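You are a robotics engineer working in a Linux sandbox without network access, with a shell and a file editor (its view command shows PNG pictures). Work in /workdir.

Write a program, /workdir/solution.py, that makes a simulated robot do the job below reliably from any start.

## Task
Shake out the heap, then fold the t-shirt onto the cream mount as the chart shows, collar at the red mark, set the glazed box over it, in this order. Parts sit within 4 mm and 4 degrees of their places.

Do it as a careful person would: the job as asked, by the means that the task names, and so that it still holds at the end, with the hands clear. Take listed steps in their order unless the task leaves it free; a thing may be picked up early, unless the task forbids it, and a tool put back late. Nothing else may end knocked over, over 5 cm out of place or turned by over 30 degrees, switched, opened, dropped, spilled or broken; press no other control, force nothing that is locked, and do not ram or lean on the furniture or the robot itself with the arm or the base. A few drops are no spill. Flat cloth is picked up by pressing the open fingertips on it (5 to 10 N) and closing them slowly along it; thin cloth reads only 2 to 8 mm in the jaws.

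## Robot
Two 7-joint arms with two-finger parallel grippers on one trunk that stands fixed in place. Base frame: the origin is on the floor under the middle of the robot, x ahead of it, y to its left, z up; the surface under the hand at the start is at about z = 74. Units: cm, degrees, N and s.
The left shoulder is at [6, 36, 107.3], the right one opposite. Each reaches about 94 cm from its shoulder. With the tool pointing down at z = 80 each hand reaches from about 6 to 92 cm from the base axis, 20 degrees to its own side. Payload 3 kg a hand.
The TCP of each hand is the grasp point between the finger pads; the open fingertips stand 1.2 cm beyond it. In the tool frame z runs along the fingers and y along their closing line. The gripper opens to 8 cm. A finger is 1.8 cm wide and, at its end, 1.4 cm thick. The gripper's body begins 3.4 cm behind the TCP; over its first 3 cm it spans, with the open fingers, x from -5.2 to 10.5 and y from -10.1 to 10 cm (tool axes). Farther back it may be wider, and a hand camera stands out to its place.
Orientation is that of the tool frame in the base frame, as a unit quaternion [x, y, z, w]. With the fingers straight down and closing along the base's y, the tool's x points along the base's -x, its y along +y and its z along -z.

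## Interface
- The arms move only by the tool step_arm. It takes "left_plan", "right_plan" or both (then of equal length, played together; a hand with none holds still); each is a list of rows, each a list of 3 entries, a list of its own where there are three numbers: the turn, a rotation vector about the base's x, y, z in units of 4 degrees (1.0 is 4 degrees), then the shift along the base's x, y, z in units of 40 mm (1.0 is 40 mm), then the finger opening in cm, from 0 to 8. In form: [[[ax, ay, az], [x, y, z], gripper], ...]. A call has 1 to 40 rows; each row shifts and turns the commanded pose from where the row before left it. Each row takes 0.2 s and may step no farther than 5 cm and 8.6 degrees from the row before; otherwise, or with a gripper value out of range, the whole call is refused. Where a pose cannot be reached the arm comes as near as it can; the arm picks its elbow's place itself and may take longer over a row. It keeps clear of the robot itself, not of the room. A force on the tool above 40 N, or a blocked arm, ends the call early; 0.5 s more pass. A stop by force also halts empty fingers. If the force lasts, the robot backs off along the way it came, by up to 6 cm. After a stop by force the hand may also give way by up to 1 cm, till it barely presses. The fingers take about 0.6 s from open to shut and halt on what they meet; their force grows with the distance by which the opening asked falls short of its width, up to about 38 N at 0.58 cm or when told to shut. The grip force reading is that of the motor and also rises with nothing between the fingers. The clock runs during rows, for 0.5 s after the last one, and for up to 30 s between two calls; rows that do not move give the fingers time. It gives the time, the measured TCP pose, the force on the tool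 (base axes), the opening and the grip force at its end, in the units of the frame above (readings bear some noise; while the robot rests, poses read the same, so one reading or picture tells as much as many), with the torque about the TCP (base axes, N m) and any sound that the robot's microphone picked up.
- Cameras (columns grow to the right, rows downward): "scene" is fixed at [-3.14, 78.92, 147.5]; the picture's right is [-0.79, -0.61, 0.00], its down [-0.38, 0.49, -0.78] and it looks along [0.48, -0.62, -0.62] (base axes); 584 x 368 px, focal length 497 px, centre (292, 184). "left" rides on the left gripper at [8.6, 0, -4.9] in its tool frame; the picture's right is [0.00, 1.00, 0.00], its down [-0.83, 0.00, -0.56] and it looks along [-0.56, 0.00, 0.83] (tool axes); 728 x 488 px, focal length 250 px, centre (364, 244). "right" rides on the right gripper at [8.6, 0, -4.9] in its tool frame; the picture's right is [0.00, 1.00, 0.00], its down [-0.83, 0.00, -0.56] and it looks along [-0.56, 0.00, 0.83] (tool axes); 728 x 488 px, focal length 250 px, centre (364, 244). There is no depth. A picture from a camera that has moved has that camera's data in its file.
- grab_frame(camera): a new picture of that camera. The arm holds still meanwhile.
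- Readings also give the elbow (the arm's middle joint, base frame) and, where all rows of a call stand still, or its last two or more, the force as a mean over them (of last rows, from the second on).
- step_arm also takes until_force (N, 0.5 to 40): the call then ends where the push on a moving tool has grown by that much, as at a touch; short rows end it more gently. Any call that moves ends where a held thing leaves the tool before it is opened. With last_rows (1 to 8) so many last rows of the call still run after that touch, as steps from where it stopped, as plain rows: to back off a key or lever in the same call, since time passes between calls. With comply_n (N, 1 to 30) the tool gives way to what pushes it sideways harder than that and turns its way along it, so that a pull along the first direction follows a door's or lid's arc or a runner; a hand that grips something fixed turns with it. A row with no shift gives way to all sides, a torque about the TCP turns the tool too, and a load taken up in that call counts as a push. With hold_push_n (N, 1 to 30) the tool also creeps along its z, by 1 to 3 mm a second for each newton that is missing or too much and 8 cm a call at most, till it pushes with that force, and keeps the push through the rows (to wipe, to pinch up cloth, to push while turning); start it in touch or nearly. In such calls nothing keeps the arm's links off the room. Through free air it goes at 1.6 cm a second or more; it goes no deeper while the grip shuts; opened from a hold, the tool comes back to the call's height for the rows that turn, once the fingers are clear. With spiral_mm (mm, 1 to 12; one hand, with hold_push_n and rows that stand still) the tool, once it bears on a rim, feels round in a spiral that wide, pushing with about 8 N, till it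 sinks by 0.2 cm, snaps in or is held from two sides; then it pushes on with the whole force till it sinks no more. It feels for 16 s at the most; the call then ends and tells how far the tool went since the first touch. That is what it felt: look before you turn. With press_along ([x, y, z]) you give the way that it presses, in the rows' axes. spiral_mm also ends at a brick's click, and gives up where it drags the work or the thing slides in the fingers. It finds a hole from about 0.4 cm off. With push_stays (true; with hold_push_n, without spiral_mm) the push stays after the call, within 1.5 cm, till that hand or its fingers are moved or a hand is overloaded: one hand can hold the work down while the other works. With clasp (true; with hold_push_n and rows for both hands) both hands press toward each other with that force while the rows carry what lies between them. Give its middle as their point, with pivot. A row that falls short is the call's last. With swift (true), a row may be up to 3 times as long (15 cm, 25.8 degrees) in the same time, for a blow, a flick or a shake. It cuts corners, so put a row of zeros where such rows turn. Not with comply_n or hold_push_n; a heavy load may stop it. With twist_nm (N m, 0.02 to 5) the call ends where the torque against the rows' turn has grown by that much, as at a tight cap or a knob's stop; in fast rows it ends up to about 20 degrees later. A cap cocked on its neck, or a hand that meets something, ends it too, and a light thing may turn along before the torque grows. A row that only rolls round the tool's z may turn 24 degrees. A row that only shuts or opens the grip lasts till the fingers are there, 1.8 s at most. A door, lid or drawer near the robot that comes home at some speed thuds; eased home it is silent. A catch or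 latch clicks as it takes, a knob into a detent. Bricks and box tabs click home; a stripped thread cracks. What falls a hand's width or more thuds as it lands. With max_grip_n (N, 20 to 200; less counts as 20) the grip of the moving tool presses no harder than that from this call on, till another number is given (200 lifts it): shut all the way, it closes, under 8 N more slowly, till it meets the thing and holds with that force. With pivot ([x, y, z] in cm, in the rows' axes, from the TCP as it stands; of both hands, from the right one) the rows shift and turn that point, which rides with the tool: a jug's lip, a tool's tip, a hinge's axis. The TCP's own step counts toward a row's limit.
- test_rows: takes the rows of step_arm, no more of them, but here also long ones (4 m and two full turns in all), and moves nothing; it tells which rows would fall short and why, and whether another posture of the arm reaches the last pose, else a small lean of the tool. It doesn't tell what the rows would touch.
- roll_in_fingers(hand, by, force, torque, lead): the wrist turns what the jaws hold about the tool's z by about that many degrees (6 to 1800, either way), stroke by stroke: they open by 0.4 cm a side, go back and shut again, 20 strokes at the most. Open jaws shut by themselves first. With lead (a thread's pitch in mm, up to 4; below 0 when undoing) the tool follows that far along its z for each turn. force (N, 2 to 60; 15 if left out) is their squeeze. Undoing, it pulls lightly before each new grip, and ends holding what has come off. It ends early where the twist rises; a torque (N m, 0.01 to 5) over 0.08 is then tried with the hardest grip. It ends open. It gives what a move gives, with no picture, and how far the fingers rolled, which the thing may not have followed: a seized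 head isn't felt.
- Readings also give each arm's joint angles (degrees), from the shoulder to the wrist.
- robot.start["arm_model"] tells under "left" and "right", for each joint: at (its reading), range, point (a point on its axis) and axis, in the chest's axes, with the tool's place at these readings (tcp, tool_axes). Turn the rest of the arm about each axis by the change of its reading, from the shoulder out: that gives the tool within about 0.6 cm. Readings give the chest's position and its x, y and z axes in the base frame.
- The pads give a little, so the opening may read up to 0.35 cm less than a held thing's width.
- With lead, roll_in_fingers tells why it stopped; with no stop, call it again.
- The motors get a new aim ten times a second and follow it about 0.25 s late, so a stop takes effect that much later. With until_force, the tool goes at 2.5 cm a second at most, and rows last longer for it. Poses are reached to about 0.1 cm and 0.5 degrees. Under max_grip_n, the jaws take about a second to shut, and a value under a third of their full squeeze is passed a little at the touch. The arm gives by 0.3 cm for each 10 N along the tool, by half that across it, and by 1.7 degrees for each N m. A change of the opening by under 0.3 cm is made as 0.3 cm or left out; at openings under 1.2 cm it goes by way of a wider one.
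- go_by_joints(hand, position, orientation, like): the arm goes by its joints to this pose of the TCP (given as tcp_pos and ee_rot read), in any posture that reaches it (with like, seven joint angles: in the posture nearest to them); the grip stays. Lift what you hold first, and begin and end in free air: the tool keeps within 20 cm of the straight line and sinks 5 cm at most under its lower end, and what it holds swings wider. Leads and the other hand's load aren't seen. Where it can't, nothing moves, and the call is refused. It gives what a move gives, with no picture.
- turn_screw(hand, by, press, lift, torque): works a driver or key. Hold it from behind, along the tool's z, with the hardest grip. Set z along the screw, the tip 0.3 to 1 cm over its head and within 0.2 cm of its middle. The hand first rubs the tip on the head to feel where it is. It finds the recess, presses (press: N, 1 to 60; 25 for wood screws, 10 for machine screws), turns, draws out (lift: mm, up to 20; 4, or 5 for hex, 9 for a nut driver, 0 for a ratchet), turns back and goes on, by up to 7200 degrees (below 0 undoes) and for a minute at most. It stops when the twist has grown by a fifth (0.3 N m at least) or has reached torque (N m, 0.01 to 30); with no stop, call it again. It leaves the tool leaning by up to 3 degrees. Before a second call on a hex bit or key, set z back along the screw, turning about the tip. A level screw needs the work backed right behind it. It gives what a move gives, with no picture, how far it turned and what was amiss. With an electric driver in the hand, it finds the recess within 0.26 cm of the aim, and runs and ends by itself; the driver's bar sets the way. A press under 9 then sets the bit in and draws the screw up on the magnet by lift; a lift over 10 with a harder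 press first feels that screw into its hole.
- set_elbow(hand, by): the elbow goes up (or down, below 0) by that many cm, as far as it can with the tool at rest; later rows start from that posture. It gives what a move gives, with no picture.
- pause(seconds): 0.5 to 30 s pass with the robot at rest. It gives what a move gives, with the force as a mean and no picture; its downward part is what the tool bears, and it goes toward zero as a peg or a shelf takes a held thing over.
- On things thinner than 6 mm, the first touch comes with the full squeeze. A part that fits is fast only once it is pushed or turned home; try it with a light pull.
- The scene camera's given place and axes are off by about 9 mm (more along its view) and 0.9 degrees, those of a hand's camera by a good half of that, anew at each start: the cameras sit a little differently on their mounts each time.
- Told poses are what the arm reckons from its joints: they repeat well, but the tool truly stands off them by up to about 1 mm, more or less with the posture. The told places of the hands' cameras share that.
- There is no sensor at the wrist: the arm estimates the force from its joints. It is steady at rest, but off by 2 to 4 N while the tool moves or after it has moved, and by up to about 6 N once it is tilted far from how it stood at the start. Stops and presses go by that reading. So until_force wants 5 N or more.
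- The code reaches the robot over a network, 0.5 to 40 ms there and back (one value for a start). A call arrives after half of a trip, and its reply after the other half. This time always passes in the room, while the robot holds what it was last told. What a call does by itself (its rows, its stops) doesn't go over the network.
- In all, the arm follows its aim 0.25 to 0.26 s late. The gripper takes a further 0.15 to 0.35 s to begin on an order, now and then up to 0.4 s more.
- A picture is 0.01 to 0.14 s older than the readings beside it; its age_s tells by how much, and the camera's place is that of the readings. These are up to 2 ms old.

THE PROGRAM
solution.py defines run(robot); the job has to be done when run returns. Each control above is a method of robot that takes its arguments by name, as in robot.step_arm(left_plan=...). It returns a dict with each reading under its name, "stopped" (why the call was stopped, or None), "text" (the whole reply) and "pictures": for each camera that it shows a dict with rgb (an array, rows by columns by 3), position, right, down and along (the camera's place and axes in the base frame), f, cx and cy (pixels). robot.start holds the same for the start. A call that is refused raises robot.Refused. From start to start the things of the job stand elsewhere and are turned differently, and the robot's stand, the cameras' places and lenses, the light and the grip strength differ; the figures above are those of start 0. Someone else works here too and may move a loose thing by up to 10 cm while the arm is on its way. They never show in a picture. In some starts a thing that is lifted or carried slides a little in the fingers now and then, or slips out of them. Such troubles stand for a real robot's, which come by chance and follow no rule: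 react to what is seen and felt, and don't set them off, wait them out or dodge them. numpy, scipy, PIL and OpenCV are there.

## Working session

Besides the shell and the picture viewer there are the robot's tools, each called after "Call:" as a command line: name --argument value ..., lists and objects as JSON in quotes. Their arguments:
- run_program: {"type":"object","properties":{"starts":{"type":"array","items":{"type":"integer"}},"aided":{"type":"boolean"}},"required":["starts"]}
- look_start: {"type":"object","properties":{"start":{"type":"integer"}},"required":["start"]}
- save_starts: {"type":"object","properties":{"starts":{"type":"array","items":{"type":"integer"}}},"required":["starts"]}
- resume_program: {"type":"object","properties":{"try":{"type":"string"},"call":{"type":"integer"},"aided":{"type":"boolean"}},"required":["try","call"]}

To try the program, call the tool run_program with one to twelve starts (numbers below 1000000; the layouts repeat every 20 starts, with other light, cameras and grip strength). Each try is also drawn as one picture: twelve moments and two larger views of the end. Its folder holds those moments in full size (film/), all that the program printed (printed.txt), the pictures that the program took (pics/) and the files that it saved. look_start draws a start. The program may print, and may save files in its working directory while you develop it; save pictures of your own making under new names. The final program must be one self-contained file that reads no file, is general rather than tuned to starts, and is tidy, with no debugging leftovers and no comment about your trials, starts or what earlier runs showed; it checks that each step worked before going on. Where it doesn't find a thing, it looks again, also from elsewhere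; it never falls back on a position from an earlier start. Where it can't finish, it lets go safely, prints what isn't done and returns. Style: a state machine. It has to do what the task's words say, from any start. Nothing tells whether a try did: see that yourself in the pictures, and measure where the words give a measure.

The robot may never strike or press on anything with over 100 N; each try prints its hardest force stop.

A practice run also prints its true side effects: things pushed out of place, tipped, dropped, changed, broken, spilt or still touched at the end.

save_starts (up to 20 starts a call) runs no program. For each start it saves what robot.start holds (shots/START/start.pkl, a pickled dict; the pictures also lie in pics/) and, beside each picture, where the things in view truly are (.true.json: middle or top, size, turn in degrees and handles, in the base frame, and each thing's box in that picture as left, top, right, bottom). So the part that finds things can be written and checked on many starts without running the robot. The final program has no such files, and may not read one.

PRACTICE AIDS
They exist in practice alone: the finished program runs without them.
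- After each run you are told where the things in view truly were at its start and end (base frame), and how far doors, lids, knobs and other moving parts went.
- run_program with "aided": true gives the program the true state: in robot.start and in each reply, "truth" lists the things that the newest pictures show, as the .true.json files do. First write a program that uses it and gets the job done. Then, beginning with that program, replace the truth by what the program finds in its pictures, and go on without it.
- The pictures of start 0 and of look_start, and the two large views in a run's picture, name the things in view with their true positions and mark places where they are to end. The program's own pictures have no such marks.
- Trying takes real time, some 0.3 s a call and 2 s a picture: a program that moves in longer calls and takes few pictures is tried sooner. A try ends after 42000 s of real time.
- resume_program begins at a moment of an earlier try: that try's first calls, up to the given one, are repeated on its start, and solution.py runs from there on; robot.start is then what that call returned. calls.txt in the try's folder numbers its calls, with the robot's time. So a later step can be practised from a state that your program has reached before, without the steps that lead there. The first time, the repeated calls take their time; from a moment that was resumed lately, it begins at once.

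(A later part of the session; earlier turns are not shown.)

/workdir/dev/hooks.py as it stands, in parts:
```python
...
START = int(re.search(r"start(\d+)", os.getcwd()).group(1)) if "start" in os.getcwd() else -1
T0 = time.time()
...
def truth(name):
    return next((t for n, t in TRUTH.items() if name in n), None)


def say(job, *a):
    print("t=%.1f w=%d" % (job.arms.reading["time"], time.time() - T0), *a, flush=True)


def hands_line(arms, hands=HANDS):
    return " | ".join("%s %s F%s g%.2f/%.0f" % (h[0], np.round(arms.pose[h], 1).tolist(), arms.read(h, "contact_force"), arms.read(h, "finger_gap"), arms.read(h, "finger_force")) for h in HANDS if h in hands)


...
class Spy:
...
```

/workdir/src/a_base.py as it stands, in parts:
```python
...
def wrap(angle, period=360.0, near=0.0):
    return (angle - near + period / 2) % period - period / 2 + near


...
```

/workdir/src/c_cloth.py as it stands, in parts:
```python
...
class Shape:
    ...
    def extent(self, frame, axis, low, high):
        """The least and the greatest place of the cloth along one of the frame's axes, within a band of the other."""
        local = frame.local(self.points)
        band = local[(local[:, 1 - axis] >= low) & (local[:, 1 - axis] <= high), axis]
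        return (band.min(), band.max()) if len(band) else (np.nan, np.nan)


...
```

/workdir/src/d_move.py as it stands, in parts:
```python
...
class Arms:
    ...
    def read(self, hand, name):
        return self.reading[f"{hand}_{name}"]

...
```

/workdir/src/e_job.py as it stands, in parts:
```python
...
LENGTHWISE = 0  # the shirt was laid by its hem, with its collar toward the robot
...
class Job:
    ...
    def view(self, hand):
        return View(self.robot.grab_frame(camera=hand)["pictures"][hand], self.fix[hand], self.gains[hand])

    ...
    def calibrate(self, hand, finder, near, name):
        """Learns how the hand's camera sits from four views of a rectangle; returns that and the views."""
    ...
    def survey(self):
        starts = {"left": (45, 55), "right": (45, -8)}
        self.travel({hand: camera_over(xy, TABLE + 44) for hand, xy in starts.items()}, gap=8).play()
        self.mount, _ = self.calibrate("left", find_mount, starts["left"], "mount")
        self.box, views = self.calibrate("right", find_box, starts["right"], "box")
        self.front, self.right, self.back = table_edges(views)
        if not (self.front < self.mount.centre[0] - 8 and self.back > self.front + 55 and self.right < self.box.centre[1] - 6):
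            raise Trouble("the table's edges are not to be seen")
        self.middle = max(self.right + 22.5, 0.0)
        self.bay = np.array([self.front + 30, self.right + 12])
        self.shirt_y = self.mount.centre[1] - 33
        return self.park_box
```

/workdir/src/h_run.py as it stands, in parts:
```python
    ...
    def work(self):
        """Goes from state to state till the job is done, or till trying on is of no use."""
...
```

```bash
cd /workdir; cat src/g_box.py src/h_run.py; cat dev/hooks.py dev/exp_c.py dev/mk.sh
```

```text
    # ---- the box

    def grip_wall(self, hand, box, facing, pitch=0.0):
        """Takes the rim in the middle of the wall that faces this way; returns the box as last seen."""
        arms = self.arms

        def grip(seen, lift, lean):
            normal = wrap(seen.yaw, 90, facing)
            depth = np.abs(seen.axes @ heading(normal)) @ seen.size / 2 - BOX_WALL / 2
            return pose(seen.centre + depth * heading(normal), seen.z + grip_height(pitch) + lift, normal - 90, lean)

        box = fit_rect(self.look(hand, grip(box, 5, 28), gap=4), box, sides=2)
        if not box:
            raise Trouble("the box is no longer where it was seen")
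        arms.line({hand: grip(box, 3, pitch)}).still([hand]).play()
        arms.line({hand: grip(box, 0, pitch)}, step=0.7).still([hand]).still([hand], gap=0).play()
        if abs(arms.read(hand, "finger_gap") - BOX_WALL) > 0.4:
            raise Trouble("the rim is not between the fingers")
        return box

    def slide_box(self, hand, box, route):
        """Slides the gripped box through (centre, turn from its first yaw) waypoints, tipped a little so it can't jam."""
        start, arm = self.arms.pose[hand], self.arms.pose[hand][:2] - box.centre
        here, tip = np.append(box.centre, 0.0), np.array([0, 0, 0.75, 0, 0, 2.0])
        self.arms.line({hand: start + tip}, step=0.4)
        for centre, turn in route:
            there = np.append(centre, turn)
            rows = math.ceil(max(norm((there - here)[:2]) / 2.5, abs(there[2] - here[2]) / 7, 0.5))
            for x, y, angle in np.linspace(here, there, rows + 1)[1:]:
                xy = [x, y] + norm(arm) * heading(angle_of(arm) + angle)
                self.arms.row({hand: pose(xy, start[2], start[3] + angle, start[4]) + tip})
            here = there
        self.arms.still([hand]).line({hand: self.arms.pose[hand] - 0.85 * tip}, step=0.4).play()
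        if self.arms.read(hand, "finger_gap") < 0.6:
            raise Trouble("the box slipped from the fingers")
        self.box = replace(box, centre=here[:2], yaw=box.yaw + here[2])

    def leave_box(self, hand):
        self.arms.still([hand], gap=3.5).shift([hand], z=5, step=2.5).play()

    def park_box(self):
        """Slides the box into the far right corner, long wall to the robot: that frees the table for the shirt."""
        corner = np.array([self.back - BOX_SIZE[1] / 2 - 2, self.bay[1]])
        box, view = self.find("right", find_box, self.box.centre, 38, "box")
        self.box, askew = box, wrap(90 - box.yaw, 180)
        if box.centre[0] > corner[0] - 2.5 and box.centre[1] < corner[1] + 5:
            view = self.look("right", camera_over((self.front + 22, self.middle - 5), TABLE + 42, pitch=10))
            self.far = free_depth(view, self.front, self.right + 3, self.middle + 28)
            return self.sort_out
        if box.centre[0] > self.bay[0] + 4 or (norm(box.centre - self.bay) < 3 and abs(askew) < 10):
            box = self.grip_wall("right", box, 180)
            askew = wrap(askew, 90)
            self.slide_box("right", box, [((box.centre[0], corner[1]), askew), (corner, askew)])
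        else:
            facing = wrap(box.yaw, 90, 100)
            box = self.grip_wall("right", box, facing)
            turn = wrap(askew, 180, 135 - facing)
            clear, square = (box.centre[0], min(box.centre[1], self.bay[1] + 3)), max(0, 90 - facing)
            route = [(clear, 0), (clear, square), (self.bay, square), (self.bay, turn)]
            self.slide_box("right", box, route + [(corner, turn)] if facing + turn > 135 else route)
        self.leave_box("right")
        return self.park_box

    def fetch_box(self):
        """Slides the box out of its corner to where the left hand can take its long wall."""
        self.untwist()
        box = self.box = self.find("right", find_box, self.box.centre, 38, "box")[0]
        if box.centre[0] > self.front + 26 and box.centre[1] < self.bay[1] + 12:
            facing = wrap(box.yaw, 90, 180 if box.centre[0] > self.bay[0] + 4 else 110)
            box = self.grip_wall("right", box, facing)
            turn = 90 - facing
            route = [(self.bay, 0), (self.bay, turn), (self.bay + [-11, 3], turn), (self.bay + [-12, 14], turn)]
            self.slide_box("right", box, route)
            self.leave_box("right")
        return self.set_box

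    def tilted(self, foot, z, yaw, angle):
        """The left hand's pose when the box stands on its right lower edge, whose middle is at foot."""
        rim = [0, BOX_SIZE[1] - BOX_WALL / 2, BOX_HEIGHT + grip_height(CARRY_PITCH)]
        offset = (about(UP, yaw) * about([1, 0, 0], angle)).apply(rim)
        return {"left": pose(foot + offset[:2], z + offset[2], yaw, CARRY_PITCH, angle)}

    def set_box(self):
        """Brings the box beside the mount with the left hand, and sets it over the shirt from there."""
        self.travel({"right": pose((self.front + 20, self.right - 18), TABLE + 32, 20)}).play()
        self.box, _ = self.find("left", find_box, self.box.centre, 38, "box")
        box = self.grip_wall("left", self.box, wrap(self.box.yaw, 180) + 90, CARRY_PITCH)
        self.slide_box("left", box, [(self.mount.world((-3, -27)), wrap(self.mount.yaw - box.yaw, 180))])
        return self.hoist_box(self.mount.world((-3, -27 - BOX_SIZE[1] / 2)), TABLE, self.mount.yaw)

    def reset_box(self):
        """Takes the box up again from where it rests on the mount's edge or on the shirt."""
        box = self.grip_wall("left", self.box, self.box.yaw + 90, CARRY_PITCH)
        return self.hoist_box(box.world((0, -BOX_SIZE[1] / 2)), self.foot_height, box.yaw)

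    def hoist_box(self, foot, floor, yaw):
        """The rim gives too little hold to carry the box level: it is tipped up, carried hanging and tipped down.

        Still slightly tipped, it is then stirred in a shrinking spiral, so that it drops round the mount.
        """
        arms, mount, steep = self.arms, self.mount, 70
        seat, across, clear = mount.world((0, -BOX_SIZE[1] / 2)), mount.axes[1], max(floor, BACK_TOP) + 1
        for angle in (1.5, 4, 8, *range(13, steep, 6), steep, steep, steep):
            arms.row(self.tilted(foot, floor - 0.15 * min(1, angle / 8), yaw, angle))
        arms.line(self.tilted(foot, clear, yaw, steep), step=0.7)
        arms.line(self.tilted(seat + 0.3 * across, clear, mount.yaw, steep), step=2.0, turn=4).still(["left"], rows=2)
        for angle in (*range(steep, 10, -4), 8, 6, 6, 6):
            height, inward = np.interp(angle, [25, 58, steep], [-0.2, 0, 0.7]), np.interp(angle, [10, 30], [0, 0.3])
            arms.row(self.tilted(seat + inward * across, BACK_TOP + height, mount.yaw, angle))
        for share in np.linspace(0, 1, 20):
            arms.row(self.tilted(seat + (0.5 - 0.35 * share) * heading(-90 + 855 * share), BACK_TOP - 0.2, mount.yaw, 6))
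        for angle in (6, 4.5, 3, 2, 1, 0.4, 0.4):
            arms.row(self.tilted(seat, BACK_TOP - 0.2 * angle / 6, mount.yaw, angle))
        arms.play_or_back_out("left")
        self.leave_box("left")
        self.box = replace(self.box, centre=mount.centre)
        return self.check_box

    def check_box(self):
        """Measures the rim's corners: the box is set where it stands level on the back, round the mount."""
        box, _ = self.find("left", lambda view: find_box(view, BACK_TOP), self.box.centre, 36, "box")
        views = [self.look("left", camera_over(box.centre + offset, box.z + 24)) for offset in ((-4, 8), (4, 0), (-4, -8))]
        box, rim = rim_heights(views, replace(box, yaw=wrap(box.yaw, 180)))
        self.box, self.foot_height = replace(box, z=rim[::2].mean()), rim[1::2].mean() - BOX_HEIGHT
        raised = rim - BOX_HEIGHT - BACK_TOP
        if norm(box.centre - self.mount.centre) < 0.8 and abs(box.yaw - self.mount.yaw) < 3 and raised.max() < 0.35:
            return None
        return self.set_box if raised.max() < -0.45 else self.reset_box

    # ---- when a step has failed

    def release_all(self):
        """Puts down the cloth that the hands hold, over the table, and takes them up and apart."""
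        arms = self.arms
        arms.forget()
        shut = [hand for hand in HANDS if arms.gap[hand] == 0]
        drop = min((arms.pose[hand][2] for hand in shut), default=0) - MOUNT_TOP - 2.5
        if drop > 5 and any(0.08 < arms.read(hand, "finger_gap") < 0.75 for hand in shut):
            with suppress(Trouble):
                arms.shift(shut, step=4.5, x=self.front + 16 - np.mean([arms.pose[hand][0] for hand in shut]), z=-drop).send()
        arms.still(HANDS, gap=3.5).shift(HANDS, step=1.5, z=2.5)
        arms.line({hand: within_reach(hand, moved(p, z=max(0.0, TABLE + 14 - p[2]))) for hand, p in arms.pose.items()}, step=3)
        arms.line({hand: within_reach(hand, moved(p, y=SIDE[hand] * np.clip(20 + (self.middle - p[1]) * SIDE[hand], 0, 25)))
                   for hand, p in arms.pose.items()}, step=4.9).send()

    def recover(self, state):
        """Frees the hands; returns the state from which to go on after this one has failed."""
        for step in (self.release_all, self.untwist):
            with suppress(Trouble):
                step()
        if state in (self.shake_out, self.spread, self.lay_by_hem, self.turn_over):
            self.spreads += 1
            return self.sort_out
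        if state in (self.fold_sides, self.slide_strip, self.fold_top, self.carry_shirt) and self.failed[state.__name__] % 4 == 0:
            self.tail = None
            return self.sort_out
        if state in (self.slide_strip, self.fold_top):
            return self.fold_sides
        return self.check_box if state in (self.set_box, self.reset_box) else state

    def undone(self, state):
        """What is left of the job in this state."""
        if state in (self.fetch_box, self.set_box, self.reset_box, self.check_box):
            return "the box is not set over the shirt"
        return "the shirt is not folded onto the mount, and the box is not set over it"

    def work(self):
        """Goes from state to state till the job is done, or till trying on is of no use."""
        state, visits = self.survey, Counter()
        while state:
            name = state.__name__
            visits[name] += 1
            worn_out = self.pinches >= MOST_PINCHES and state == self.sort_out
            if worn_out or self.failed[name] >= MOST_FAILURES or visits[name] > MOST_VISITS.get(name, 40):
                print(f"Not done: {self.undone(state)}.")
                return
            try:
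                state = state()
                self.failed[name] = 0
            except Trouble as trouble:
                print(f"{name}: {trouble}")
                self.failed[name] += 1
                state = self.recover(state)
        print("Done: the folded shirt lies on the mount, under the box.")


def run(robot):
    Job(robot).work()


# ================================================================ development hooks
import os, re, time
START = int(re.search(r"start(\d+)", os.getcwd()).group(1)) if "start" in os.getcwd() else -1
T0 = time.time()
TRUTH = {}


def truth(name):
    return next((t for n, t in TRUTH.items() if name in n), None)


def say(job, *a):
    print("t=%.1f w=%d" % (job.arms.reading["time"], time.time() - T0), *a, flush=True)


def hands_line(arms, hands=HANDS):
    return " | ".join("%s %s F%s g%.2f/%.0f" % (h[0], np.round(arms.pose[h], 1).tolist(), arms.read(h, "contact_force"), arms.read(h, "finger_gap"), arms.read(h, "finger_force")) for h in HANDS if h in hands)


def eout(r, h):
    w = np.array(r[h + "_tcp_pos"]) - Rot.from_quat(r[h + "_ee_rot"]).apply([0, 0, 20.7]) - SHOULDER[h]
    return SIDE[h] * (np.array(r[h + "_elbow"]) - SHOULDER[h])[:2] @ heading(angle_of(w) + 90)


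class Spy:
    def __init__(self, robot):
        self.robot, self.start, self.Refused, self.calls = robot, robot.start, robot.Refused, 0
        self.log = open("log.txt", "w")
        for t in robot.start.get("truth") or []:
            TRUTH[t["name"]] = t

    def __getattr__(self, name):
        def call(**kw):
            self.calls += 1
            r = getattr(self.robot, name)(**kw)
            for t in r.get("truth") or []:
                TRUTH[t["name"]] = t
            if name == "grab_frame":
                self.log.write("%d frame %s %s\n" % (self.calls, kw["camera"], [{k: v for k, v in t.items() if k in ("centre", "yaw", "tilt", "own_corners", "neck", "lies_open", "top_z", "corners")} for t in r.get("truth") or [] if "chart" not in t["name"] and "tray" not in t["name"] and "back" not in t["name"]]))
            elif name == "test_rows":
                self.log.write("%d test %s\n" % (self.calls, r["text"][:300]))
            else:
                notes = [l for l in r["text"].split("\n") if not re.match(r"(time|left_|right_|chest|left joints allow|right joints allow|head pan)", l)]
                self.log.write("%d t=%.1f w=%d n=%d %s %s %s\n" % (self.calls, r["time"], time.time() - T0, len(kw.get("left_plan") or kw.get("right_plan") or []), [k for k in kw if "plan" not in k], " | ".join("%s %s F%s M%s g%.2f/%.0f J%s E%.0f" % (h[0], r[h + "_tcp_pos"], r[h + "_contact_force"], r[h + "_moment"], r[h + "_finger_gap"], r[h + "_finger_force"], np.round(r[h + "_joint angles"]).astype(int).tolist(), eout(r, h)) for h in HANDS if h + "_plan" in kw or kw.get("hand") == h), notes or ""))
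            self.log.flush()
            return r
        return call


class Dev(Job):
    V = START // 20 if START >= 0 else 0
    ROWS = (6, 4)[V % 2]
    RUN, SLANT = ((31, 10), (32, 3))[V // 2 % 2]
    PULL = (0.0, 6.0)[V // 4 % 2]
    CARRY = V % 3
    PRESS = (5, 3)[V % 2]

    def note(self, what, shape=None, *a):
        f = lambda v: "(%.1f %.1f y%.1f s%.1fx%.1f)" % (*v.centre, v.yaw, *v.size) if isinstance(v, Rect) else str(np.round(v, 1).tolist())
        if shape is None:
            self.robot.grab_frame(camera="scene"); self.view("left")
            return
        say(self, " ", what, "#%d A%.0f star%.0f" % (self.robot.calls, shape.area, shape.star), *map(f, a), "top", (truth("shirt") or {}).get("top_z"))

    def lies_flat(self, shape):
        frame, short, misfit = fit_shirt(shape, {}, self.front)
        self.note("flat?", shape, frame, short, misfit, shape.extent(frame, 1, 17, 34))
        return super().lies_flat(shape)

    def check_hold(self, hands):
        if self.tail == LENGTHWISE:
            for h in hands: self.view(h)
            if self.arms.pose[hands[0]][2] > 100: self.robot.grab_frame(camera="scene")
        super().check_hold(hands)


def run(robot):
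    job = Dev(Spy(robot))
    state, troubles = job.survey, 0
    while state:
        if os.environ.get("FLAT") and state == job.sort_out and not job.lifts: job.tail, job.shirt_y, job.lifts = int(os.environ.get("TAIL", 0)), job.middle, 1
        name = state.__name__
        job.robot.log.write("STATE %s\n" % name)
        try:
            state = state()
            if name in ("shake_out", "spread"): print(name[:2], end=" ")
            elif name not in ("sort_out", "park_box", "survey", "fold_sides", "centre_shirt"): say(job, name, "#%d" % job.robot.calls)
        except Trouble as e:
            say(job, "TROUBLE", name, "#%d" % job.robot.calls, str(e)[:110])
            job.robot.log.write("TROUBLE %s %s\n" % (e, hands_line(job.arms)))
            troubles += 1
            if troubles > 5 or "box" in name and "no longer" not in str(e):
                job.view("left"); job.view("right")
                return
            try:
                state = job.recover(state)
            except Trouble as e:
                say(job, "no recovery", e)
                return
        if job.lifts > 14 or time.time() - T0 > 6300 and state and state.__name__ in ("shake_out", "spread") or time.time() - T0 > 9000 and state and state.__name__ in ("lay_by_hem", "turn_over", "fold_sides"):
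            say(job, "out of time")
            return
#!/bin/bash
cd /workdir; cat src/*.py dev/hooks.py dev/$1 > solution.py; python3 -m pyflakes solution.py 2>/dev/null; python3 -c "import ast;ast.parse(open('solution.py').read())"; date
```

```bash
cd /workdir; cat dev/exp_t.py dev/mflat.py dev/exp_dry.py; sed -n 1,220p dev/mock.py
```

```text
HALF = [(0, 0), (12.3, 0), (12.3, 9), (11.8, 19.5), (14.4, 17.8), (19.2, 23.6), (12.3, 30.1), (4.2, 34.1), (0, 33.1)]
OUT = np.array(HALF + [(-u, v) for u, v in HALF[-2:0:-1]], float)[:, ::-1]


class Fake(Shape):
    def __init__(self, poly):
        m = np.zeros(FINE.points.shape[:2], np.uint8)
        cv2.fillPoly(m, [np.round((np.array(poly) - FINE.origin) / FINE.cell).astype(np.int32)[:, ::-1]], 1)
        self.mask, self.z, self.star, self.whole = m > 0, 74.4, 0, True
        self.area, self.points, self.outline = m.sum() * 0.04, FINE.points[m > 0], FINE.outline(m > 0)
        self.centre = self.points.mean(0)

    def matches(self, view, point):
        return True



def run(robot):
    job = Job(Spy(robot)); a = job.arms
    front = (23.0, 28.0, 33.0)[START // 20 % 3]
    job.front, job.middle = front, 0.0
    job.mount = Rect(np.array([front + 21, 58.5]), 0, MOUNT_SIZE, MOUNT_TOP); job.box = Rect(np.array([front + 48.2, -19.5]), 90, BOX_SIZE, 81)
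    job.travel({h: pose((54, 42 * s), TABLE + 37, 0) for h, s in SIDE.items()}).send()
    for h in HANDS: a.take_posture(h, ELBOW_UP)
    job.spread_elbows()
    def test(bites, then):
        job.approach(bites).line({hand: bite.pose(lift=-0.6) for hand, bite in bites.items()}); then()
        return "o" if a.reachable() else "."
    for F in (33.2, 37.2):
        job.far = front + F
        hemx = job.farthest_pair(job.front + 32, TABLE + 2.3, 23, 90, -18)["left"][0] + 3.7
        for dy in (0, -5, 5):
            flat = OUT * [-1, 1] + (hemx, dy)
            job.shape = Fake(flat); job.lies_flat(job.shape); frame = job.frame; out = []
            if dy == 0:
                for aside in (21, 18, 15, 12):
                    out.append("turn%d " % aside + "".join(test(b, lambda: job.turn_side(-1, aside) and job.leave(HANDS, (0, -2.5))) for b in job.side_bites(-1)))
            for pull in (0, 6):
                outward = heading(frame.yaw - 90)
                def fold():
                    if pull: a.shift(HANDS, step=1.5, x=pull * outward[0], y=pull * outward[1], z=0.7)
                    job.fold_over(frame.world((0, -(7.5 + SHUT_DRAG + pull))), angle_of(-outward), TABLE + 2.1); job.leave(HANDS, -3 * outward)
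                out.append("fold%d " % pull + "".join(test(b, fold) for b in job.side_bites(-1)))
            print(front, F, dy, *out, flush=True)
"""mflat.py START ANGLE FACE : the mock from a flat shirt"""
import sys; sys.path.insert(0,'/workdir/dev')
from mock import *
import os
def flat(angle, face):
    def f(uv, m):
        p = np.c_[uv[:,1]-16.5, uv[:,0]*face] @ np.array([[math.cos(angle), math.sin(angle)], [-math.sin(angle), math.cos(angle)]])
        return np.c_[p + [m[0]-3.5, m[1]-33 if os.environ['FLAT']=='1' else max(0,m[1]-65)], np.full(len(uv), 74.1)]
    return f
os.environ.setdefault('FLAT','1')
for a in sys.argv[1:]:
    s,ang,face=a.split(','); play(int(s), flat(math.radians(float(ang)), int(face)))


HALF = [(0, 0), (12.3, 0), (12.3, 9), (11.8, 19.5), (14.4, 17.8), (19.2, 23.6), (12.3, 30.1), (4.2, 34.1), (0, 33.1)]
OUT = np.array(HALF + [(-u, v) for u, v in HALF[-2:0:-1]], float)[:, ::-1]


class Fake(Shape):
    def __init__(self, poly):
        m = np.zeros(FINE.points.shape[:2], np.uint8)
        cv2.fillPoly(m, [np.round((np.array(poly) - FINE.origin) / FINE.cell).astype(np.int32)[:, ::-1]], 1)
        self.mask, self.z, self.star, self.whole = m > 0, 74.4, 0, True
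        self.area, self.points, self.outline = m.sum() * 0.04, FINE.points[m > 0], FINE.outline(m > 0)
        self.centre = self.points.mean(0)

    def matches(self, view, point):
        return True


class Dev(Job):
    RUN, SLANT = ((31, 10), (32, 3))[START // 20 % 2]
    PULL, CARRY, PRESS = 6.0, (2, 0)[START // 20 % 2], 5

    def note(self, *a): pass
    def check_hold(self, hands): pass

    def pinch(self, bites, shape=None):
        arms = self.arms
        self.approach(bites).line({hand: bite.pose(lift=1.5) for hand, bite in bites.items()}, step=3.5)
        arms.line({hand: bite.pose() for hand, bite in bites.items()}).play()
        arms.still(list(bites), gap=0).send()

    def see_shirt(self, height=0.4):
        self.look("right", camera_over((self.front + 15, self.middle), TABLE + 38), **self.rest("left"))
        return Fake(self.polys.pop(0))

    def choose(self, options, then=None):
        n, real = [0], self.arms.reachable
        def counted():
            n[0] += 1
            return real()
        self.arms.reachable = counted
        try:
            b = super().choose(options, then)
        finally:
            self.arms.reachable = real
        if n[0] > 1: print("   chose no.", n[0], "#%d" % self.robot.calls)
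        return b


def run(robot):
    job = Dev(Spy(robot))
    state = job.survey
    for _ in range(12):
        try:
            state = state()
        except Trouble as e:
            say(job, "TROUBLE", state.__name__, e)
            if "no longer" not in str(e): return
        if state == job.sort_out: break
    a, hc, m = job.arms, truth("shirt")["centre"], np.array(truth("cream")["centre"])
    say(job, "far", round(job.far - job.front, 1), "front", job.front, "box", job.box.centre.round(1))
    job.travel({"left": pose(hc, 90, 0), **job.rest("right")}, gap=6).line({"left": pose(hc, 77.5, 0)}, step=4).still(["left"], gap=0)
    a.line({"left": pose(hc, 108, 0)}).line({"left": pose(m[:2] + (0, 5), 108, 0)}).line({"left": pose((min(m[0] + 28, 72), m[1] + 8), 105, 0)}).line({"left": pose((min(m[0] + 28, 72), m[1] + 8), 87, 0)}).still(["left"], gap=6)
    a.line({"left": pose(m[:2] + (10, 0), 108, 0)}).play()
    o = np.array([job.front, job.middle]); F = job.far - job.front
    hemx = job.farthest_pair(job.front + 32, TABLE + 2.3, 23, 90, -18)["left"][0] + 3.7
    print("   hem at", round(hemx - job.front, 1))
    flat = OUT * [-1, 1] + (hemx, job.middle)
    clip = lambda lo, hi, dy=0: np.c_[flat[:, 0], np.clip(flat[:, 1] - o[1], lo, hi) + o[1] + dy]
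    s = 1 if START % 2 else -1
    steps = [("lay_by_hem", [o + [(9, -14), (4, 9.5), (25, 17), (30, -9)]], None),
             ("turn_over", [flat], None),
             ("fold_sides", [clip(-17, 30) if s > 0 else clip(-30, 17)], {}),
             ("fold_sides", [clip(-30, 7.5, 7) if s > 0 else clip(-7.5, 30, -7)], {-s: 7.5}), ("fold_sides", [clip(-7.5, 7.5, 5 * s)], {1: 7.5, -1: 7.5}), ("fold_top", None, None),
             ("carry_shirt", [np.array([(-18, -7.5), (-18, 7.5), (0, 7.5), (0, -7.5)]) + (hemx, job.middle + 5 * s)], None)]
    for name, polys, folds in steps:
        job.robot.log.write("STATE %s\n" % name)
        try:
            job.polys = polys
            if name in ("turn_over", "lay_by_hem"):
                job.shape = job.see_shirt(); job.hem = job.shape.hem(); job.folds = {}; job.lies_flat(job.shape)
            if folds is not None: job.folds = folds
            nxt = getattr(job, name)()
            if nxt == job.sort_out and "fold" in name: print("   misfit", name)
        except Trouble as e:
            say(job, "TROUBLE", name, "#%d" % job.robot.calls, str(e)[:150])
            job.release_all()
"""Offline stand-in: kinematic hands, a PBD shirt, a painted world. For logic checks only."""
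import sys, os, pickle, json, math, time
import numpy as np, cv2
from PIL import Image
from scipy.spatial import Delaunay
from scipy.spatial.transform import Rotation as Rot
from off import truth as load_truth
H = ('left', 'right'); SH = {'left': np.array([6, 36, 107.3]), 'right': np.array([6, -36, 107.3])}
HALF = [(0, 0), (12.3, 0), (12.3, 9), (11.8, 18.5), (14.4, 16.8), (19.2, 22.6), (12.3, 29), (4.2, 33), (0, 32)]
OUT = np.array(HALF + [(-u, v) for u, v in HALF[-2:0:-1]], np.float32)
def inside(poly, p): return cv2.pointPolygonTest(poly, (float(p[0]), float(p[1])), True)

class Cloth:
    def __init__(self):
        pts = []
        for a, b in zip(OUT, np.roll(OUT, -1, 0)):
            n = max(1, round(np.linalg.norm(b - a) / 2)); pts += [a + (b - a) * k / n for k in range(n)]
        pts += [(u + (j % 2), v) for j, v in enumerate(np.arange(1.8, 33, 1.75)) for u in np.arange(-20, 20, 2.0) if inside(OUT, (u + (j % 2), v)) > 1.1]
        self.uv = np.array(pts, float)
        self.tri = np.array([t for t in Delaunay(self.uv).simplices if inside(OUT, self.uv[t].mean(0)) > 0.05])
        E = {}
        for t in self.tri:
            for k in range(3): E.setdefault(tuple(sorted((t[k], t[(k + 1) % 3]))), []).append(t[(k + 2) % 3])
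        self.groups = self.colour(list(E)); self.bend = np.array([v for v in E.values() if len(v) == 2])
        self.bl = np.linalg.norm(self.uv[self.bend[:, 0]] - self.uv[self.bend[:, 1]], axis=1)
        self.x = np.c_[self.uv, np.full(len(self.uv), 74.1)]; self.v = np.zeros_like(self.x); self.air = np.zeros(len(self.x)); self.pins = {}; self.awake = 0; self.t = 0
        near = lambda p: int(np.linalg.norm(self.uv - p, axis=1).argmin())
        self.marks = [near(p) for p in ((-12.3, 0), (12.3, 0), (-19.2, 22.6), (19.2, 22.6), (0, 32))]
    def colour(self, E):
        G = []
        for e in E:
            for g, used in G:
                if e[0] not in used and e[1] not in used: g.append(e); used |= set(e); break
            else: G.append(([e], set(e)))
        return [(np.array(g)[:, 0], np.array(g)[:, 1], np.linalg.norm(self.uv[np.array(g)[:, 0]] - self.uv[np.array(g)[:, 1]], axis=1)) for g, _ in G]
    def step(self, dt, frames, floor):
        self.t += dt
        x0 = self.x; x = x0 + (self.v * 0.97 + [0, 0, -981 * dt]) * dt; fz = floor(x0) + 0.1
        push = np.zeros(len(x))
        for it in range(3):
            d = x[self.bend[:, 1]] - x[self.bend[:, 0]]; L = np.sqrt((d * d).sum(1)) + 1e-6; c = d * (0.03 * (1 - self.bl / L))[:, None]
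            np.add.at(x, self.bend[:, 0], c); np.add.at(x, self.bend[:, 1], -c)
            for a, b, l in self.groups:
                d = x[b] - x[a]; k = 1 - l / (np.sqrt((d * d).sum(1)) + 1e-6); c = d * (np.where(k > 0, 0.5, 0.2) * k)[:, None]; x[a] += c; x[b] -= c
            for h, (idx, off, tether) in self.pins.items():
                p, R = frames[h]; d = x - p; L = np.sqrt((d * d).sum(1)) + 1e-6; x = p + d * np.minimum(1, tether / L)[:, None]; x[idx] = p + off @ R.T
            pen = np.maximum(fz - x[:, 2], 0); push += pen; x[:, 2] += pen
            d = x[:, :2] - x0[:, :2]; L = np.sqrt((d * d).sum(1)) + 1e-9; x[:, :2] -= d * np.minimum(1, 0.8 * pen / L)[:, None]
        self.v = (x - x0) / dt; self.x = x; self.air[x[:, 2] > fz + 0.8] = self.t
    def pinch(self, h, p, R, width):
        l = (self.x - p) @ R
        idx = np.where((abs(l[:, 0]) < 1.4) & (abs(l[:, 1]) < width / 2 + 1.0) & (l[:, 2] > -1.5) & (l[:, 2] < 2.2))[0]
        if not len(idx): return 0
        off = l[idx] * [1, 0.1, 0] + np.c_[np.zeros((len(idx), 2)), np.minimum(1.0, abs(l[idx, 1]) - width / 2 + 1.0)]
        self.pins[h] = (idx, off, np.linalg.norm(self.uv[:, None] - self.uv[idx], axis=2).min(1) * 1.02 + 1.6); return min(0.3 + 0.05 * len(idx), 1.0)

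class Mock:
    class Refused(Exception): pass
    def __init__(self, s, out=None, flat=None):
        self.start = pickle.load(open(f'/workdir/shots/{s % 20}/start.pkl', 'rb')); self.rng = rng = np.random.default_rng(s); self.out = out
        T = load_truth(s); self.m = m = np.array(T['cream mount']['centre']); self.t = 0.0; self.calls = 0; self.awake_t = 0
        self.chart = np.array(T['folding chart']['centre'] if 'folding chart' in T else m + [26, -35, 12])[:2]
        b = T.get('glazed box') or {'centre': m + [0, -63, 0], 'yaw': 20}
        self.box = [np.array([*b['centre'][:2], 74.0]), Rot.from_euler('z', b['yaw'] + 90, degrees=True)]; self.held = None
        self.p = {h: np.array(self.start[h + '_tcp_pos']) for h in H}; self.r = {h: Rot.from_quat(self.start[h + '_ee_rot']) for h in H}
        self.g = {h: 8.0 for h in H}; self.wide = dict(self.g); self.thick = {h: 0 for h in H}; self.said = set()
        self.c = c = Cloth()
        if flat is not None: c.x = flat(c.uv, m); return
        R = Rot.random(random_state=s).as_matrix(); p0 = m + [1, -33, 35]; i = rng.integers(len(c.x)); c.x = (c.x - c.x[i]) @ R.T + p0
        c.pins['x'] = (np.array([i]), np.zeros((1, 3)), np.linalg.norm(c.uv - c.uv[i], axis=1))
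        for k in range(400):
            if k == 340: c.pins.clear()
            f = max(0, k - 120) / 220
            c.step(0.01, {'x': (p0 + [5 * math.cos(9 * f), 5 * math.sin(9 * f), -33 * min(f, 1)], np.eye(3))}, self.floor)
        c.x[:, :2] += m[:2] + [1, -33] - c.x[:, :2].mean(0)
    def floor(self, x):
        d = abs(x[:, :2] - self.m[:2])
        return np.where((d < [11, 9.5]).all(1), 75.5, np.where((x[:, 0] < self.m[0] - 21) & (x[:, 2] < 73) | (x[:, 0] < self.m[0] - 21.5), 40, 74.0))
    def truth(self):
        c = self.c; b = self.box; k = c.x[c.marks].round(1).tolist()
        return [{'name': 'cream mount', 'centre': self.m.tolist(), 'yaw': -90}, {'name': 'folding chart', 'centre': [*self.chart, 87.3], 'yaw': -90},
                {'name': 'glazed box', 'centre': (b[0] + b[1].apply([0, 0, 3.5])).round(2).tolist(), 'yaw': round(b[1].as_euler('ZXY', degrees=True)[0] - 90, 1), 'tilt': 0},
                {'name': 'baby t-shirt', 'centre': c.x.mean(0).round(1).tolist(), 'own_corners': k[:4], 'neck': k[4], 'lies_open': 0, 'top_z': round(c.x[:, 2].max(), 1)}]
    def state(self, text=''):
        d = {'stopped': None, 'text': text, 'time': self.t, 'pictures': {}}
        for h in H:
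            d.update({h + '_tcp_pos': self.p[h].round(2).tolist(), h + '_ee_rot': self.r[h].as_quat().tolist(), h + '_contact_force': [0, 0, 0], h + '_moment': [0, 0, 0],
                      h + '_finger_gap': max(self.g[h], self.thick[h]), h + '_finger_force': 0, h + '_joint angles': [0] * 7, h + '_elbow': (SH[h] + [5, 8 if h == 'left' else -8, 30]).tolist()})
        return d
    def warn(self, kind, *a):
        if (kind, self.calls) not in self.said: self.said.add((kind, self.calls)); print('      MOCK', self.calls, kind, *a)
    def body(self, h, p, r):
        loc = [(x, y, z) for x in (-5.2, 3, 10.5) for y in (-10, -5, 0, 5, 10) for z in (-3.4, -6.4) if abs(y) < 6 or x < 4] + [(5.5 * math.cos(a), 5.5 * math.sin(a), z) for a in np.arange(8) * 0.785 for z in (-12, -20, -27)]
        return p + r.apply(loc)
    def problems(self, P, R):
        out = []
        for h in H:
            F = np.linalg.norm(P[h] - R[h].apply([0, 0, 20.7]) - SH[h])
            if F > 78: out.append(f'{h} out of reach {P[h].round(0)}')
        if np.linalg.norm((P['left'] + R['left'].apply([0, 0, -20.7]) - P['right'] - R['right'].apply([0, 0, -20.7]))) < 11: out.append('wrists meet')
        for h, o in (H, H[::-1]):
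            l = R[o].inv().apply(self.body(h, P[h], R[h]) - P[o])
            if ((l[:, 0] > -5.2) & (l[:, 0] < np.where(abs(l[:, 1]) < 5, 10.5, 3.5)) & (abs(l[:, 1]) < 10) & (l[:, 2] < -3) & (l[:, 2] > -11)).any(): out.append(f'hands meet {P[h].round(0)} {P[o].round(0)}'); break
        return out
    def check(self):
        for t in self.problems(self.p, self.r): self.warn(t.split('[')[0], t)
        for h in H:
            B = np.vstack([self.body(h, self.p[h], self.r[h]), self.p[h] + self.r[h].apply([[0, y * (self.g[h] / 2 + 1.4), 1.1] for y in (-1, 1)])]); d = B[:, :2] - self.chart; where = self.p[h].round(1)
            if ((abs(d[:, 1]) < 21) & (abs(d[:, 0]) < 9.65 * (100.5 - B[:, 2]) / 26.5)).any(): self.warn(h + ' hits chart', where)
            if (B[:, 2] < 73.7).any() or (B[:, 0] > self.m[0] + 41).any(): self.warn(h + ' hits table/wall', where)
            l = self.box[1].inv().apply(B[:-2] - self.box[0])
            if ((abs(l[:, :2]) < [12.4, 10.9]).all(1) & (l[:, 2] < 7) & (l[:, 2] > 0)).any(): self.warn(h + ' hits box', where)
            if self.held and self.held[0] == h:
                F = np.linalg.norm(self.p[h] - self.r[h].apply([0, 0, 20.7]) - SH[h])
                if F < 38: self.warn(h + ' elbow folds with box', where, round(F, 1))
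                C = self.box[0] + self.box[1].apply([(x, y, 0) for x in np.linspace(-12.4, 12.4, 7) for y in np.linspace(-10.9, 10.9, 7)])
                if ((abs(C[:, :2] - self.chart) < [9.65, 21]).all(1)).any(): self.warn('box hits chart', self.box[0].round(1))
    def parse(self, plans, swift):
        assert plans and len({len(p) for p in plans.values()}) == 1 and 1 <= len(next(iter(plans.values()))) <= 40
        for p in plans.values():
            json.dumps(p)
            for a, s, g in p:
                k = 3 if swift else 1
                assert np.linalg.norm(a) * 4 <= 8.6 * k and np.linalg.norm(s) * 4 <= 5 * k and 0 <= g <= 8, (a, s, g)
    def test_rows(self, left_plan=None, right_plan=None):
        P, R, bad = dict(self.p), dict(self.r), []
        for i in range(len(left_plan or right_plan)):
            for h, p in zip(H, (left_plan, right_plan)):
                if p: P[h] = P[h] + 4 * np.array(p[i][1]); R[h] = Rot.from_rotvec(4 * np.array(p[i][0]), degrees=True) * R[h]
            bad += self.problems(P, R)
        return {'text': f'rows would fall short {bad[0]}' if bad else 'every row is in reach', 'stopped': None}
    def advance(self, seconds, P0=None, R0=None):
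        c = self.c; n = round(seconds / 0.01); self.t += seconds
        if c.pins: c.awake = 0.8
        if c.awake <= 0: return
        self.awake_t += seconds; c.awake -= seconds; P0 = P0 or self.p; R0 = R0 or self.r
        M = {h: (Rot.from_rotvec(np.outer(np.arange(1, n + 1) / n, (self.r[h] * R0[h].inv()).as_rotvec())) * R0[h]).as_matrix() for h in c.pins}
        for k in range(n): c.step(0.01, {h: (P0[h] + (self.p[h] - P0[h]) * (k + 1) / n, M[h][k]) for h in c.pins}, self.floor)
    def step_arm(self, left_plan=None, right_plan=None, swift=False, hold_push_n=None, **kw):
        plans = {h: p for h, p in zip(H, (left_plan, right_plan)) if p}; self.parse(plans, swift); self.calls += 1
        assert not (swift and hold_push_n)
        if hold_push_n:
            for h in plans: self.p[h] = self.p[h] + self.r[h].apply([0, 0, self.p[h][2] - self.floor(self.p[h][None])[0] - 1.25]); self.t += 2
        for i in range(len(next(iter(plans.values())))):
            P0, R0 = dict(self.p), dict(self.r)
            for h, p in plans.items():
                a, s, g = p[i]; self.p[h] = self.p[h] + 4 * np.array(s); self.r[h] = Rot.from_rotvec(4 * np.array(a), degrees=True) * self.r[h]
                if g >= self.g[h] or self.p[h][2] > 79 and g > 0: self.wide[h] = g if g > 0 else self.wide[h]
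                if g == 0 and self.g[h] > 0:
                    l = self.box[1].inv().apply(self.p[h] - self.box[0]); e = (abs(l[:2]) - [11.8, 10.3])
                    if abs(l[2] - 7.2) < 0.5 and abs(e.max()) < 1.2: self.held = (h, self.r[h].inv().apply(self.box[0] - self.p[h]), self.r[h].inv() * self.box[1]); self.thick[h] = 1.2
                    else: self.thick[h] = self.c.pinch(h, self.p[h], self.r[h].as_matrix(), self.wide[h])
                if g > 1 and self.thick[h]:
                    self.thick[h] = 0; self.c.pins.pop(h, None); self.c.awake = 0.8
                    if self.held and self.held[0] == h: self.held = None
                self.g[h] = g
                if self.held and self.held[0] == h: self.box = [self.p[h] + self.r[h].apply(self.held[1]), self.r[h] * self.held[2]]
            self.advance(0.2, P0, R0); self.check()
        self.advance(0.5)
        return self.state()
    def go_by_joints(self, hand, position, orientation, like=None):
        self.calls += 1; self.p[hand] = np.array(position); self.r[hand] = Rot.from_quat(orientation); self.advance(2.0); return self.state()
    def pause(self, seconds):
        self.advance(seconds); return self.state()
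    def grab_frame(self, camera):
        self.calls += 1
        if camera == 'scene': pic = dict(self.start['pictures']['scene'])
        else:
            r = self.r[camera]; pic = dict(position=self.p[camera] + r.apply([8.6, 0, -4.9]), right=r.apply([0, 1, 0]), down=r.apply([-0.829, 0, -0.559]), along=r.apply([-0.559, 0, 0.829]), f=250.2, cx=364, cy=244, age_s=0.05)
        pic['rgb'] = self.render(pic)
        if self.out:
            Image.fromarray(pic['rgb']).save(f'{self.out}/pics/{self.calls:03d}_{camera}.png', compress_level=1)
            json.dump({k: np.asarray(v).tolist() for k, v in pic.items() if k != 'rgb'}, open(f'{self.out}/pics/{self.calls:03d}_{camera}.json', 'w'))
        return {'stopped': None, 'truth': self.truth(), 'pictures': {camera: pic}}
    def render(self, pic):
        S = 2; im = np.full((int(pic['cy']) * 2 * S, int(pic['cx']) * 2 * S, 3), 95, np.uint8); A = np.array([pic['right'], pic['down'], pic['along']]); m = self.m
        def poly(P, col):
            l = (np.asarray(P, float) - pic['position']) @ A.T
            if (l[:, 2] < 1).any():
                o = []
                for a, b in zip(l, np.roll(l, -1, 0)):
                    if a[2] >= 1: o.append(a)
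                    if (a[2] >= 1) != (b[2] >= 1): o.append(a + (b - a) * (1 - a[2]) / (b[2] - a[2]))
                if len(o) < 3: return
                l = np.array(o)
            cv2.fillPoly(im, [np.round((S * (pic['f'] * l[:, :2] / l[:, 2:] + [pic['cx'], pic['cy']]) - 0.5) * 16).astype(np.int32)], [int(v) for v in col], shift=4)
        rect = lambda x0, x1, y0, y1, z: np.array([(x0, y0, z), (x1, y0, z), (x1, y1, z), (x0, y1, z)])
        poly(rect(-21, 40, -90, 30, -1) + m, (180, 148, 102)); poly(rect(-12.6, 12.6, -11.1, 11.1, -0.1) + m, (70, 48, 40)); poly(rect(-11, 11, -9.5, 9.5, 0.5) + m, (205, 192, 162))
        poly(np.array([(8.6, -0.9, 0.5), (8.6, 0.9, 0.5), (10.2, 0, 0.5)]) + m, (190, 40, 35))
        cx, cy = self.chart; poly(rect(cx - 9.65, cx + 9.65, cy - 21, cy + 21, 74), (120, 120, 115)); poly([(cx - 9.65, cy - 21, 74), (cx - 9.65, cy + 21, 74), (cx, cy + 21, 100.5), (cx, cy - 21, 100.5)], (205, 203, 195))
        for y in (-14, 0, 14): poly([(cx - 9.65 + z * 0.364, cy + y + dy, 74 + z) for z, dy in ((3.5, -2), (3.5, 2), (9, 2), (9, -2))], (200, 160, 45))
        c = self.c; X = c.x[c.tri]; n = np.cross(X[:, 1] - X[:, 0], X[:, 2] - X[:, 0]); n /= np.linalg.norm(n, axis=1)[:, None] + 1e-9
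        facing = ((pic['position'] - X.mean(1)) * n).sum(1) > 0; star = np.linalg.norm(c.uv[c.tri].mean(1) - (0, 22), axis=1) < 2.3
        for k in np.argsort(-np.linalg.norm(X.mean(1) - pic['position'], axis=1) * 0.02 + np.round(X[:, :, 2].mean(1) / 1.5) + 0.001 * c.air[c.tri].max(1)):
            poly(X[k], np.array((70, 90, 150) if star[k] and facing[k] else (172, 135, 52)) * (0.6 + 0.4 * abs(n[k, 2])))
        B = lambda P: self.box[0] + self.box[1].apply(P); O, I = rect(-12.4, 12.4, -10.9, 10.9, 7), rect(-11.2, 11.2, -9.7, 9.7, 7)
        for R_ in (I, O):
            for k in range(4): poly(B([R_[k], R_[k - 1], R_[k - 1] - [0, 0, 7], R_[k] - [0, 0, 7]]), (140, 138, 125))
        for k in range(4): poly(B([O[k], O[k - 1], I[k - 1], I[k]]), (215, 213, 205))
        for h in H:
            W = lambda P: self.p[h] + self.r[h].apply(P); g = max(self.g[h], self.thick[h]) / 2
            for s in (-1, 1):
                poly(W([(0.9, s * (g + 0.7), -1), (0.9, s * (g + 2), -1), (0.9, s * 7.5, -4), (0.9, s * 5.5, -4)]), (150, 155, 160))
                for y in (g, g + 1.4): poly(W([(-0.9, s * y, -1), (0.9, s * y, -1), (0.9, s * y, 1.2), (-0.9, s * y, 1.2)]), (35, 35, 35))
                poly(W([(0.9, s * g, -1), (0.9, s * (g + 1.4), -1), (0.9, s * (g + 1.4), 1.2), (0.9, s * g, 1.2)]), (40, 40, 40))
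            if np.linalg.norm(pic['position'] - self.p[h]) > 11:
                for z in (-4, -8, -12): poly(W(rect(-3, 3, -10, 10, z)), (200, 200, 200))
        im = cv2.resize(im, None, fx=1 / S, fy=1 / S, interpolation=cv2.INTER_AREA)
        return np.clip(im + self.rng.normal(0, 1.5, im.shape), 0, 255).astype(np.uint8)

def play(s, flat=None):
    import runpy, shutil
    out = f'/workdir/runs/mock_start{s}'; shutil.rmtree(out, ignore_errors=True); os.makedirs(out + '/pics'); os.chdir(out)
    M = Mock(s, out, flat); M.start['truth'] = M.truth(); t = time.time()
    runpy.run_path('/workdir/solution.py')['run'](M)
    print('== mock', s, 'sim %.0f s, awake %.0f s, real %.0f s, calls %d' % (M.t, M.awake_t, time.time() - t, M.calls), M.truth()[2]['centre'], M.truth()[2]['yaw'], M.m)
    return M

if __name__ == '__main__':
    for s in sys.argv[1:]: play(int(s))
```

```bash
cd /workdir; python3 - <<'E'
s=open('src/e_job.py').read()
s=s.replace('''        self.mount, _ = self.calibrate("left", find_mount, starts["left"], "mount")
''','''        mount, _ = self.calibrate("left", find_mount, starts["left"], "mount")
        self.mount = replace(mount, yaw=wrap(mount.yaw, 180))
''')
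open('src/e_job.py','w').write(s)
E
cat > dev/exp_c.py <<'E'


import functools
JOB = [None]
fmt = lambda v: "(%.1f %.1f y%.1f s%.1fx%.1f)" % (*v.centre, v.yaw, *v.size) if isinstance(v, Rect) else str(np.round(v, 1).tolist())


class Timeout(Exception):
    pass


def logged(fn, label):
    def f(shape, *a):
        out = fn(shape, *a)
        job, t = JOB[0], truth("shirt") or {}
        if label == "rim":
            say(job, "  rim", fmt(out[0]), np.round(out[1], 2).tolist())
        elif label == "pk":
            say(job, "  pk #%d A%.0f st%.0f" % (job.robot.calls, shape.area, shape.star), fmt(out[0]), out[1], "true", np.round(np.subtract(t.get("centre", [0, 0])[:2], (truth("cream") or {}).get("centre", [0, 0])[:2]), 1).tolist(), t.get("top_z"))
        else:
            say(job, "  fit%d #%d st%.0f" % (len(a[0]), job.robot.calls, shape.star), "%.1f %.1f y%.0f" % (*out[0].centre, out[0].yaw), fmt(out[1]), fmt(out[2]), fmt(shape.extent(out[0], 1, 17, 34)))
        return out
    return f


fit_shirt, fit_packet, rim_heights = logged(fit_shirt, "fit"), logged(fit_packet, "pk"), logged(rim_heights, "rim")


class Dev(Job):
    V = START // 20 if START >= 0 else 0
    RUN, SLANT = ((31, 10), (31.5, 6))[V // 2 % 2]
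    TILT = (4.2, 6.3)[V % 2]
    TOP = 17.7

    def check_hold(self, hands):
        if self.tail == LENGTHWISE and len(self.folds) == 2:
            for h in hands: self.view(h)
        super().check_hold(hands)


def staged(name):
    plain = getattr(Job, name)

    @functools.wraps(plain)
    def state(self):
        if os.environ.get("FLAT") and name == "sort_out" and not self.pinches: self.tail, self.shirt_y, self.pinches = int(os.environ.get("TAIL", 0)), self.middle, 1
        w = time.time() - T0
        if w > CAPS[0] and name in ("shake_out", "spread") or w > CAPS[1] and name in ("lay_by_hem", "turn_over") or w > CAPS[2] and name in ("fold_sides", "fold_top"):
            raise Timeout
        self.robot.log.write("STATE %s\n" % name)
        try:
            nxt = plain(self)
        except Trouble as e:
            print("t=%.0f w=%d #%d TROUBLE" % (self.arms.reading["time"], time.time() - T0, self.robot.calls), end=" ")
            self.robot.log.write("TROUBLE %s %s\n" % (e, hands_line(self.arms)))
            raise
        if name in ("shake_out", "spread"): print(name[:2], end=" ")
        elif name in ("lay_by_hem", "turn_over", "slide_strip", "fold_top", "carry_shirt", "set_box", "reset_box"): print(name, end=" ")
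        return nxt
    setattr(Dev, name, state)


CAPS = (8000, 10500, 14000)
for _n in "survey park_box sort_out shake_out spread lay_by_hem turn_over fold_sides slide_strip fold_top carry_shirt centre_shirt fetch_box set_box reset_box check_box".split():
    staged(_n)


def run(robot):
    job = JOB[0] = Dev(Spy(robot))
    try:
        job.work()
    except Timeout:
        say(job, "out of time")
E
python3 - <<'E'
s=open('/workdir/dev/hooks.py').read()
s=s[:]
open('/workdir/dev/hooks.py','w').write(s)
E
bash dev/mk.sh exp_c.py; cd dev; FLAT=2 timeout 550 python3 mflat.py 0,180,1 100,180,-1
```

```text
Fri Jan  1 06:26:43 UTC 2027
t=41.6 w=2   fit0 #39 st0 56.7 -0.0 y180 1.6 [0.1, 0.5, 0.0] [-18.6, 18.6]
t=42.5 w=2   fit0 #41 st0 56.9 0.0 y180 1.3 [0.1, 0.3, 0.0] [-18.8, 18.8]
t=65.0 w=3   fit1 #54 st0 57.3 -1.7 y177 1.5 [0.4, 0.9, 0.3] [-18.4, 7.0]
t=87.3 w=4   fit2 #69 st0 57.3 -0.6 y180 1.7 [0.3, 0.9, 0.3] [-7.7, 7.1]
t=88.2 w=4   fit0 #71 st0 57.4 -0.8 y177 1.8 [1.7, 5.5, 1.7] [-6.4, 8.0]
sh sp sh sp sh sh sp t=228 w=12 #136 TROUBLE lay_by_hem: the hands can't get at the cloth
t=232 w=12 #139 TROUBLE lay_by_hem: the hands can't get at the cloth
sh sp sp lay_by_hem t=330.2 w=16   fit0 #183 st14 52.9 0.0 y180 5.1 [0.2, 0.7, 0.0] [-14.4, 14.4]
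sp lay_by_hem t=380.6 w=19   fit0 #205 st14 53.0 -0.5 y181 5.1 [0.2, 0.6, 0.2] [-14.8, 15.6]
sp lay_by_hem t=431.2 w=21   fit0 #227 st14 53.0 -0.5 y181 5.1 [0.2, 0.6, 0.2] [-14.8, 15.6]
sp lay_by_hem t=481.8 w=23   fit0 #249 st14 53.0 0.0 y180 5.1 [0.2, 0.7, 0.2] [-14.7, 14.3]
sp lay_by_hem t=532.2 w=26   fit0 #271 st14 52.9 -0.0 y180 5.2 [0.2, 0.7, 0.1] [-14.6, 14.4]
sp lay_by_hem t=582.6 w=28   fit0 #293 st14 53.1 0.0 y180 5.0 [0.2, 0.7, 0.3] [-14.6, 14.4]
sp lay_by_hem Not done: the shirt is not folded onto the mount, and the box is not set over it.
== mock 0 sim 631 s, awake 205 s, real 31 s, calls 288 [70.58, -18.94, 77.61] -0.0 [44.  58.5 75. ]
t=41.6 w=3   fit0 #39 st14 56.7 0.0 y180 1.6 [0.1, 0.5, 0.0] [-18.6, 18.6]
turn_over t=66.5 w=4   fit0 #52 st0 56.7 -4.7 y174 1.6 [0.1, 0.4, 0.2] [-18.6, 17.8]
t=67.4 w=4   fit0 #54 st0 56.8 -4.7 y174 1.4 [0.2, 0.4, 0.2] [-18.8, 17.9]
t=89.7 w=5   fit1 #67 st0 57.3 -3.3 y175 1.6 [0.3, 0.5, 0.2] [-7.8, 18.6]
t=90.6 w=5   fit0 #69 st0 57.3 -4.7 y172 1.5 [0.3, 4.4, 0.9] [-7.6, 18.2]
sh sp sp sp sh sh sp sh sp sp sp sh sp sh sh sh sh sp sh sh sp sh sp Not done: the shirt is not folded onto the mount, and the box is not set over it.
== mock 100 sim 574 s, awake 205 s, real 31 s, calls 259 [70.58, -18.95, 77.61] 0.0 [44.  58.5 75. ]
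```

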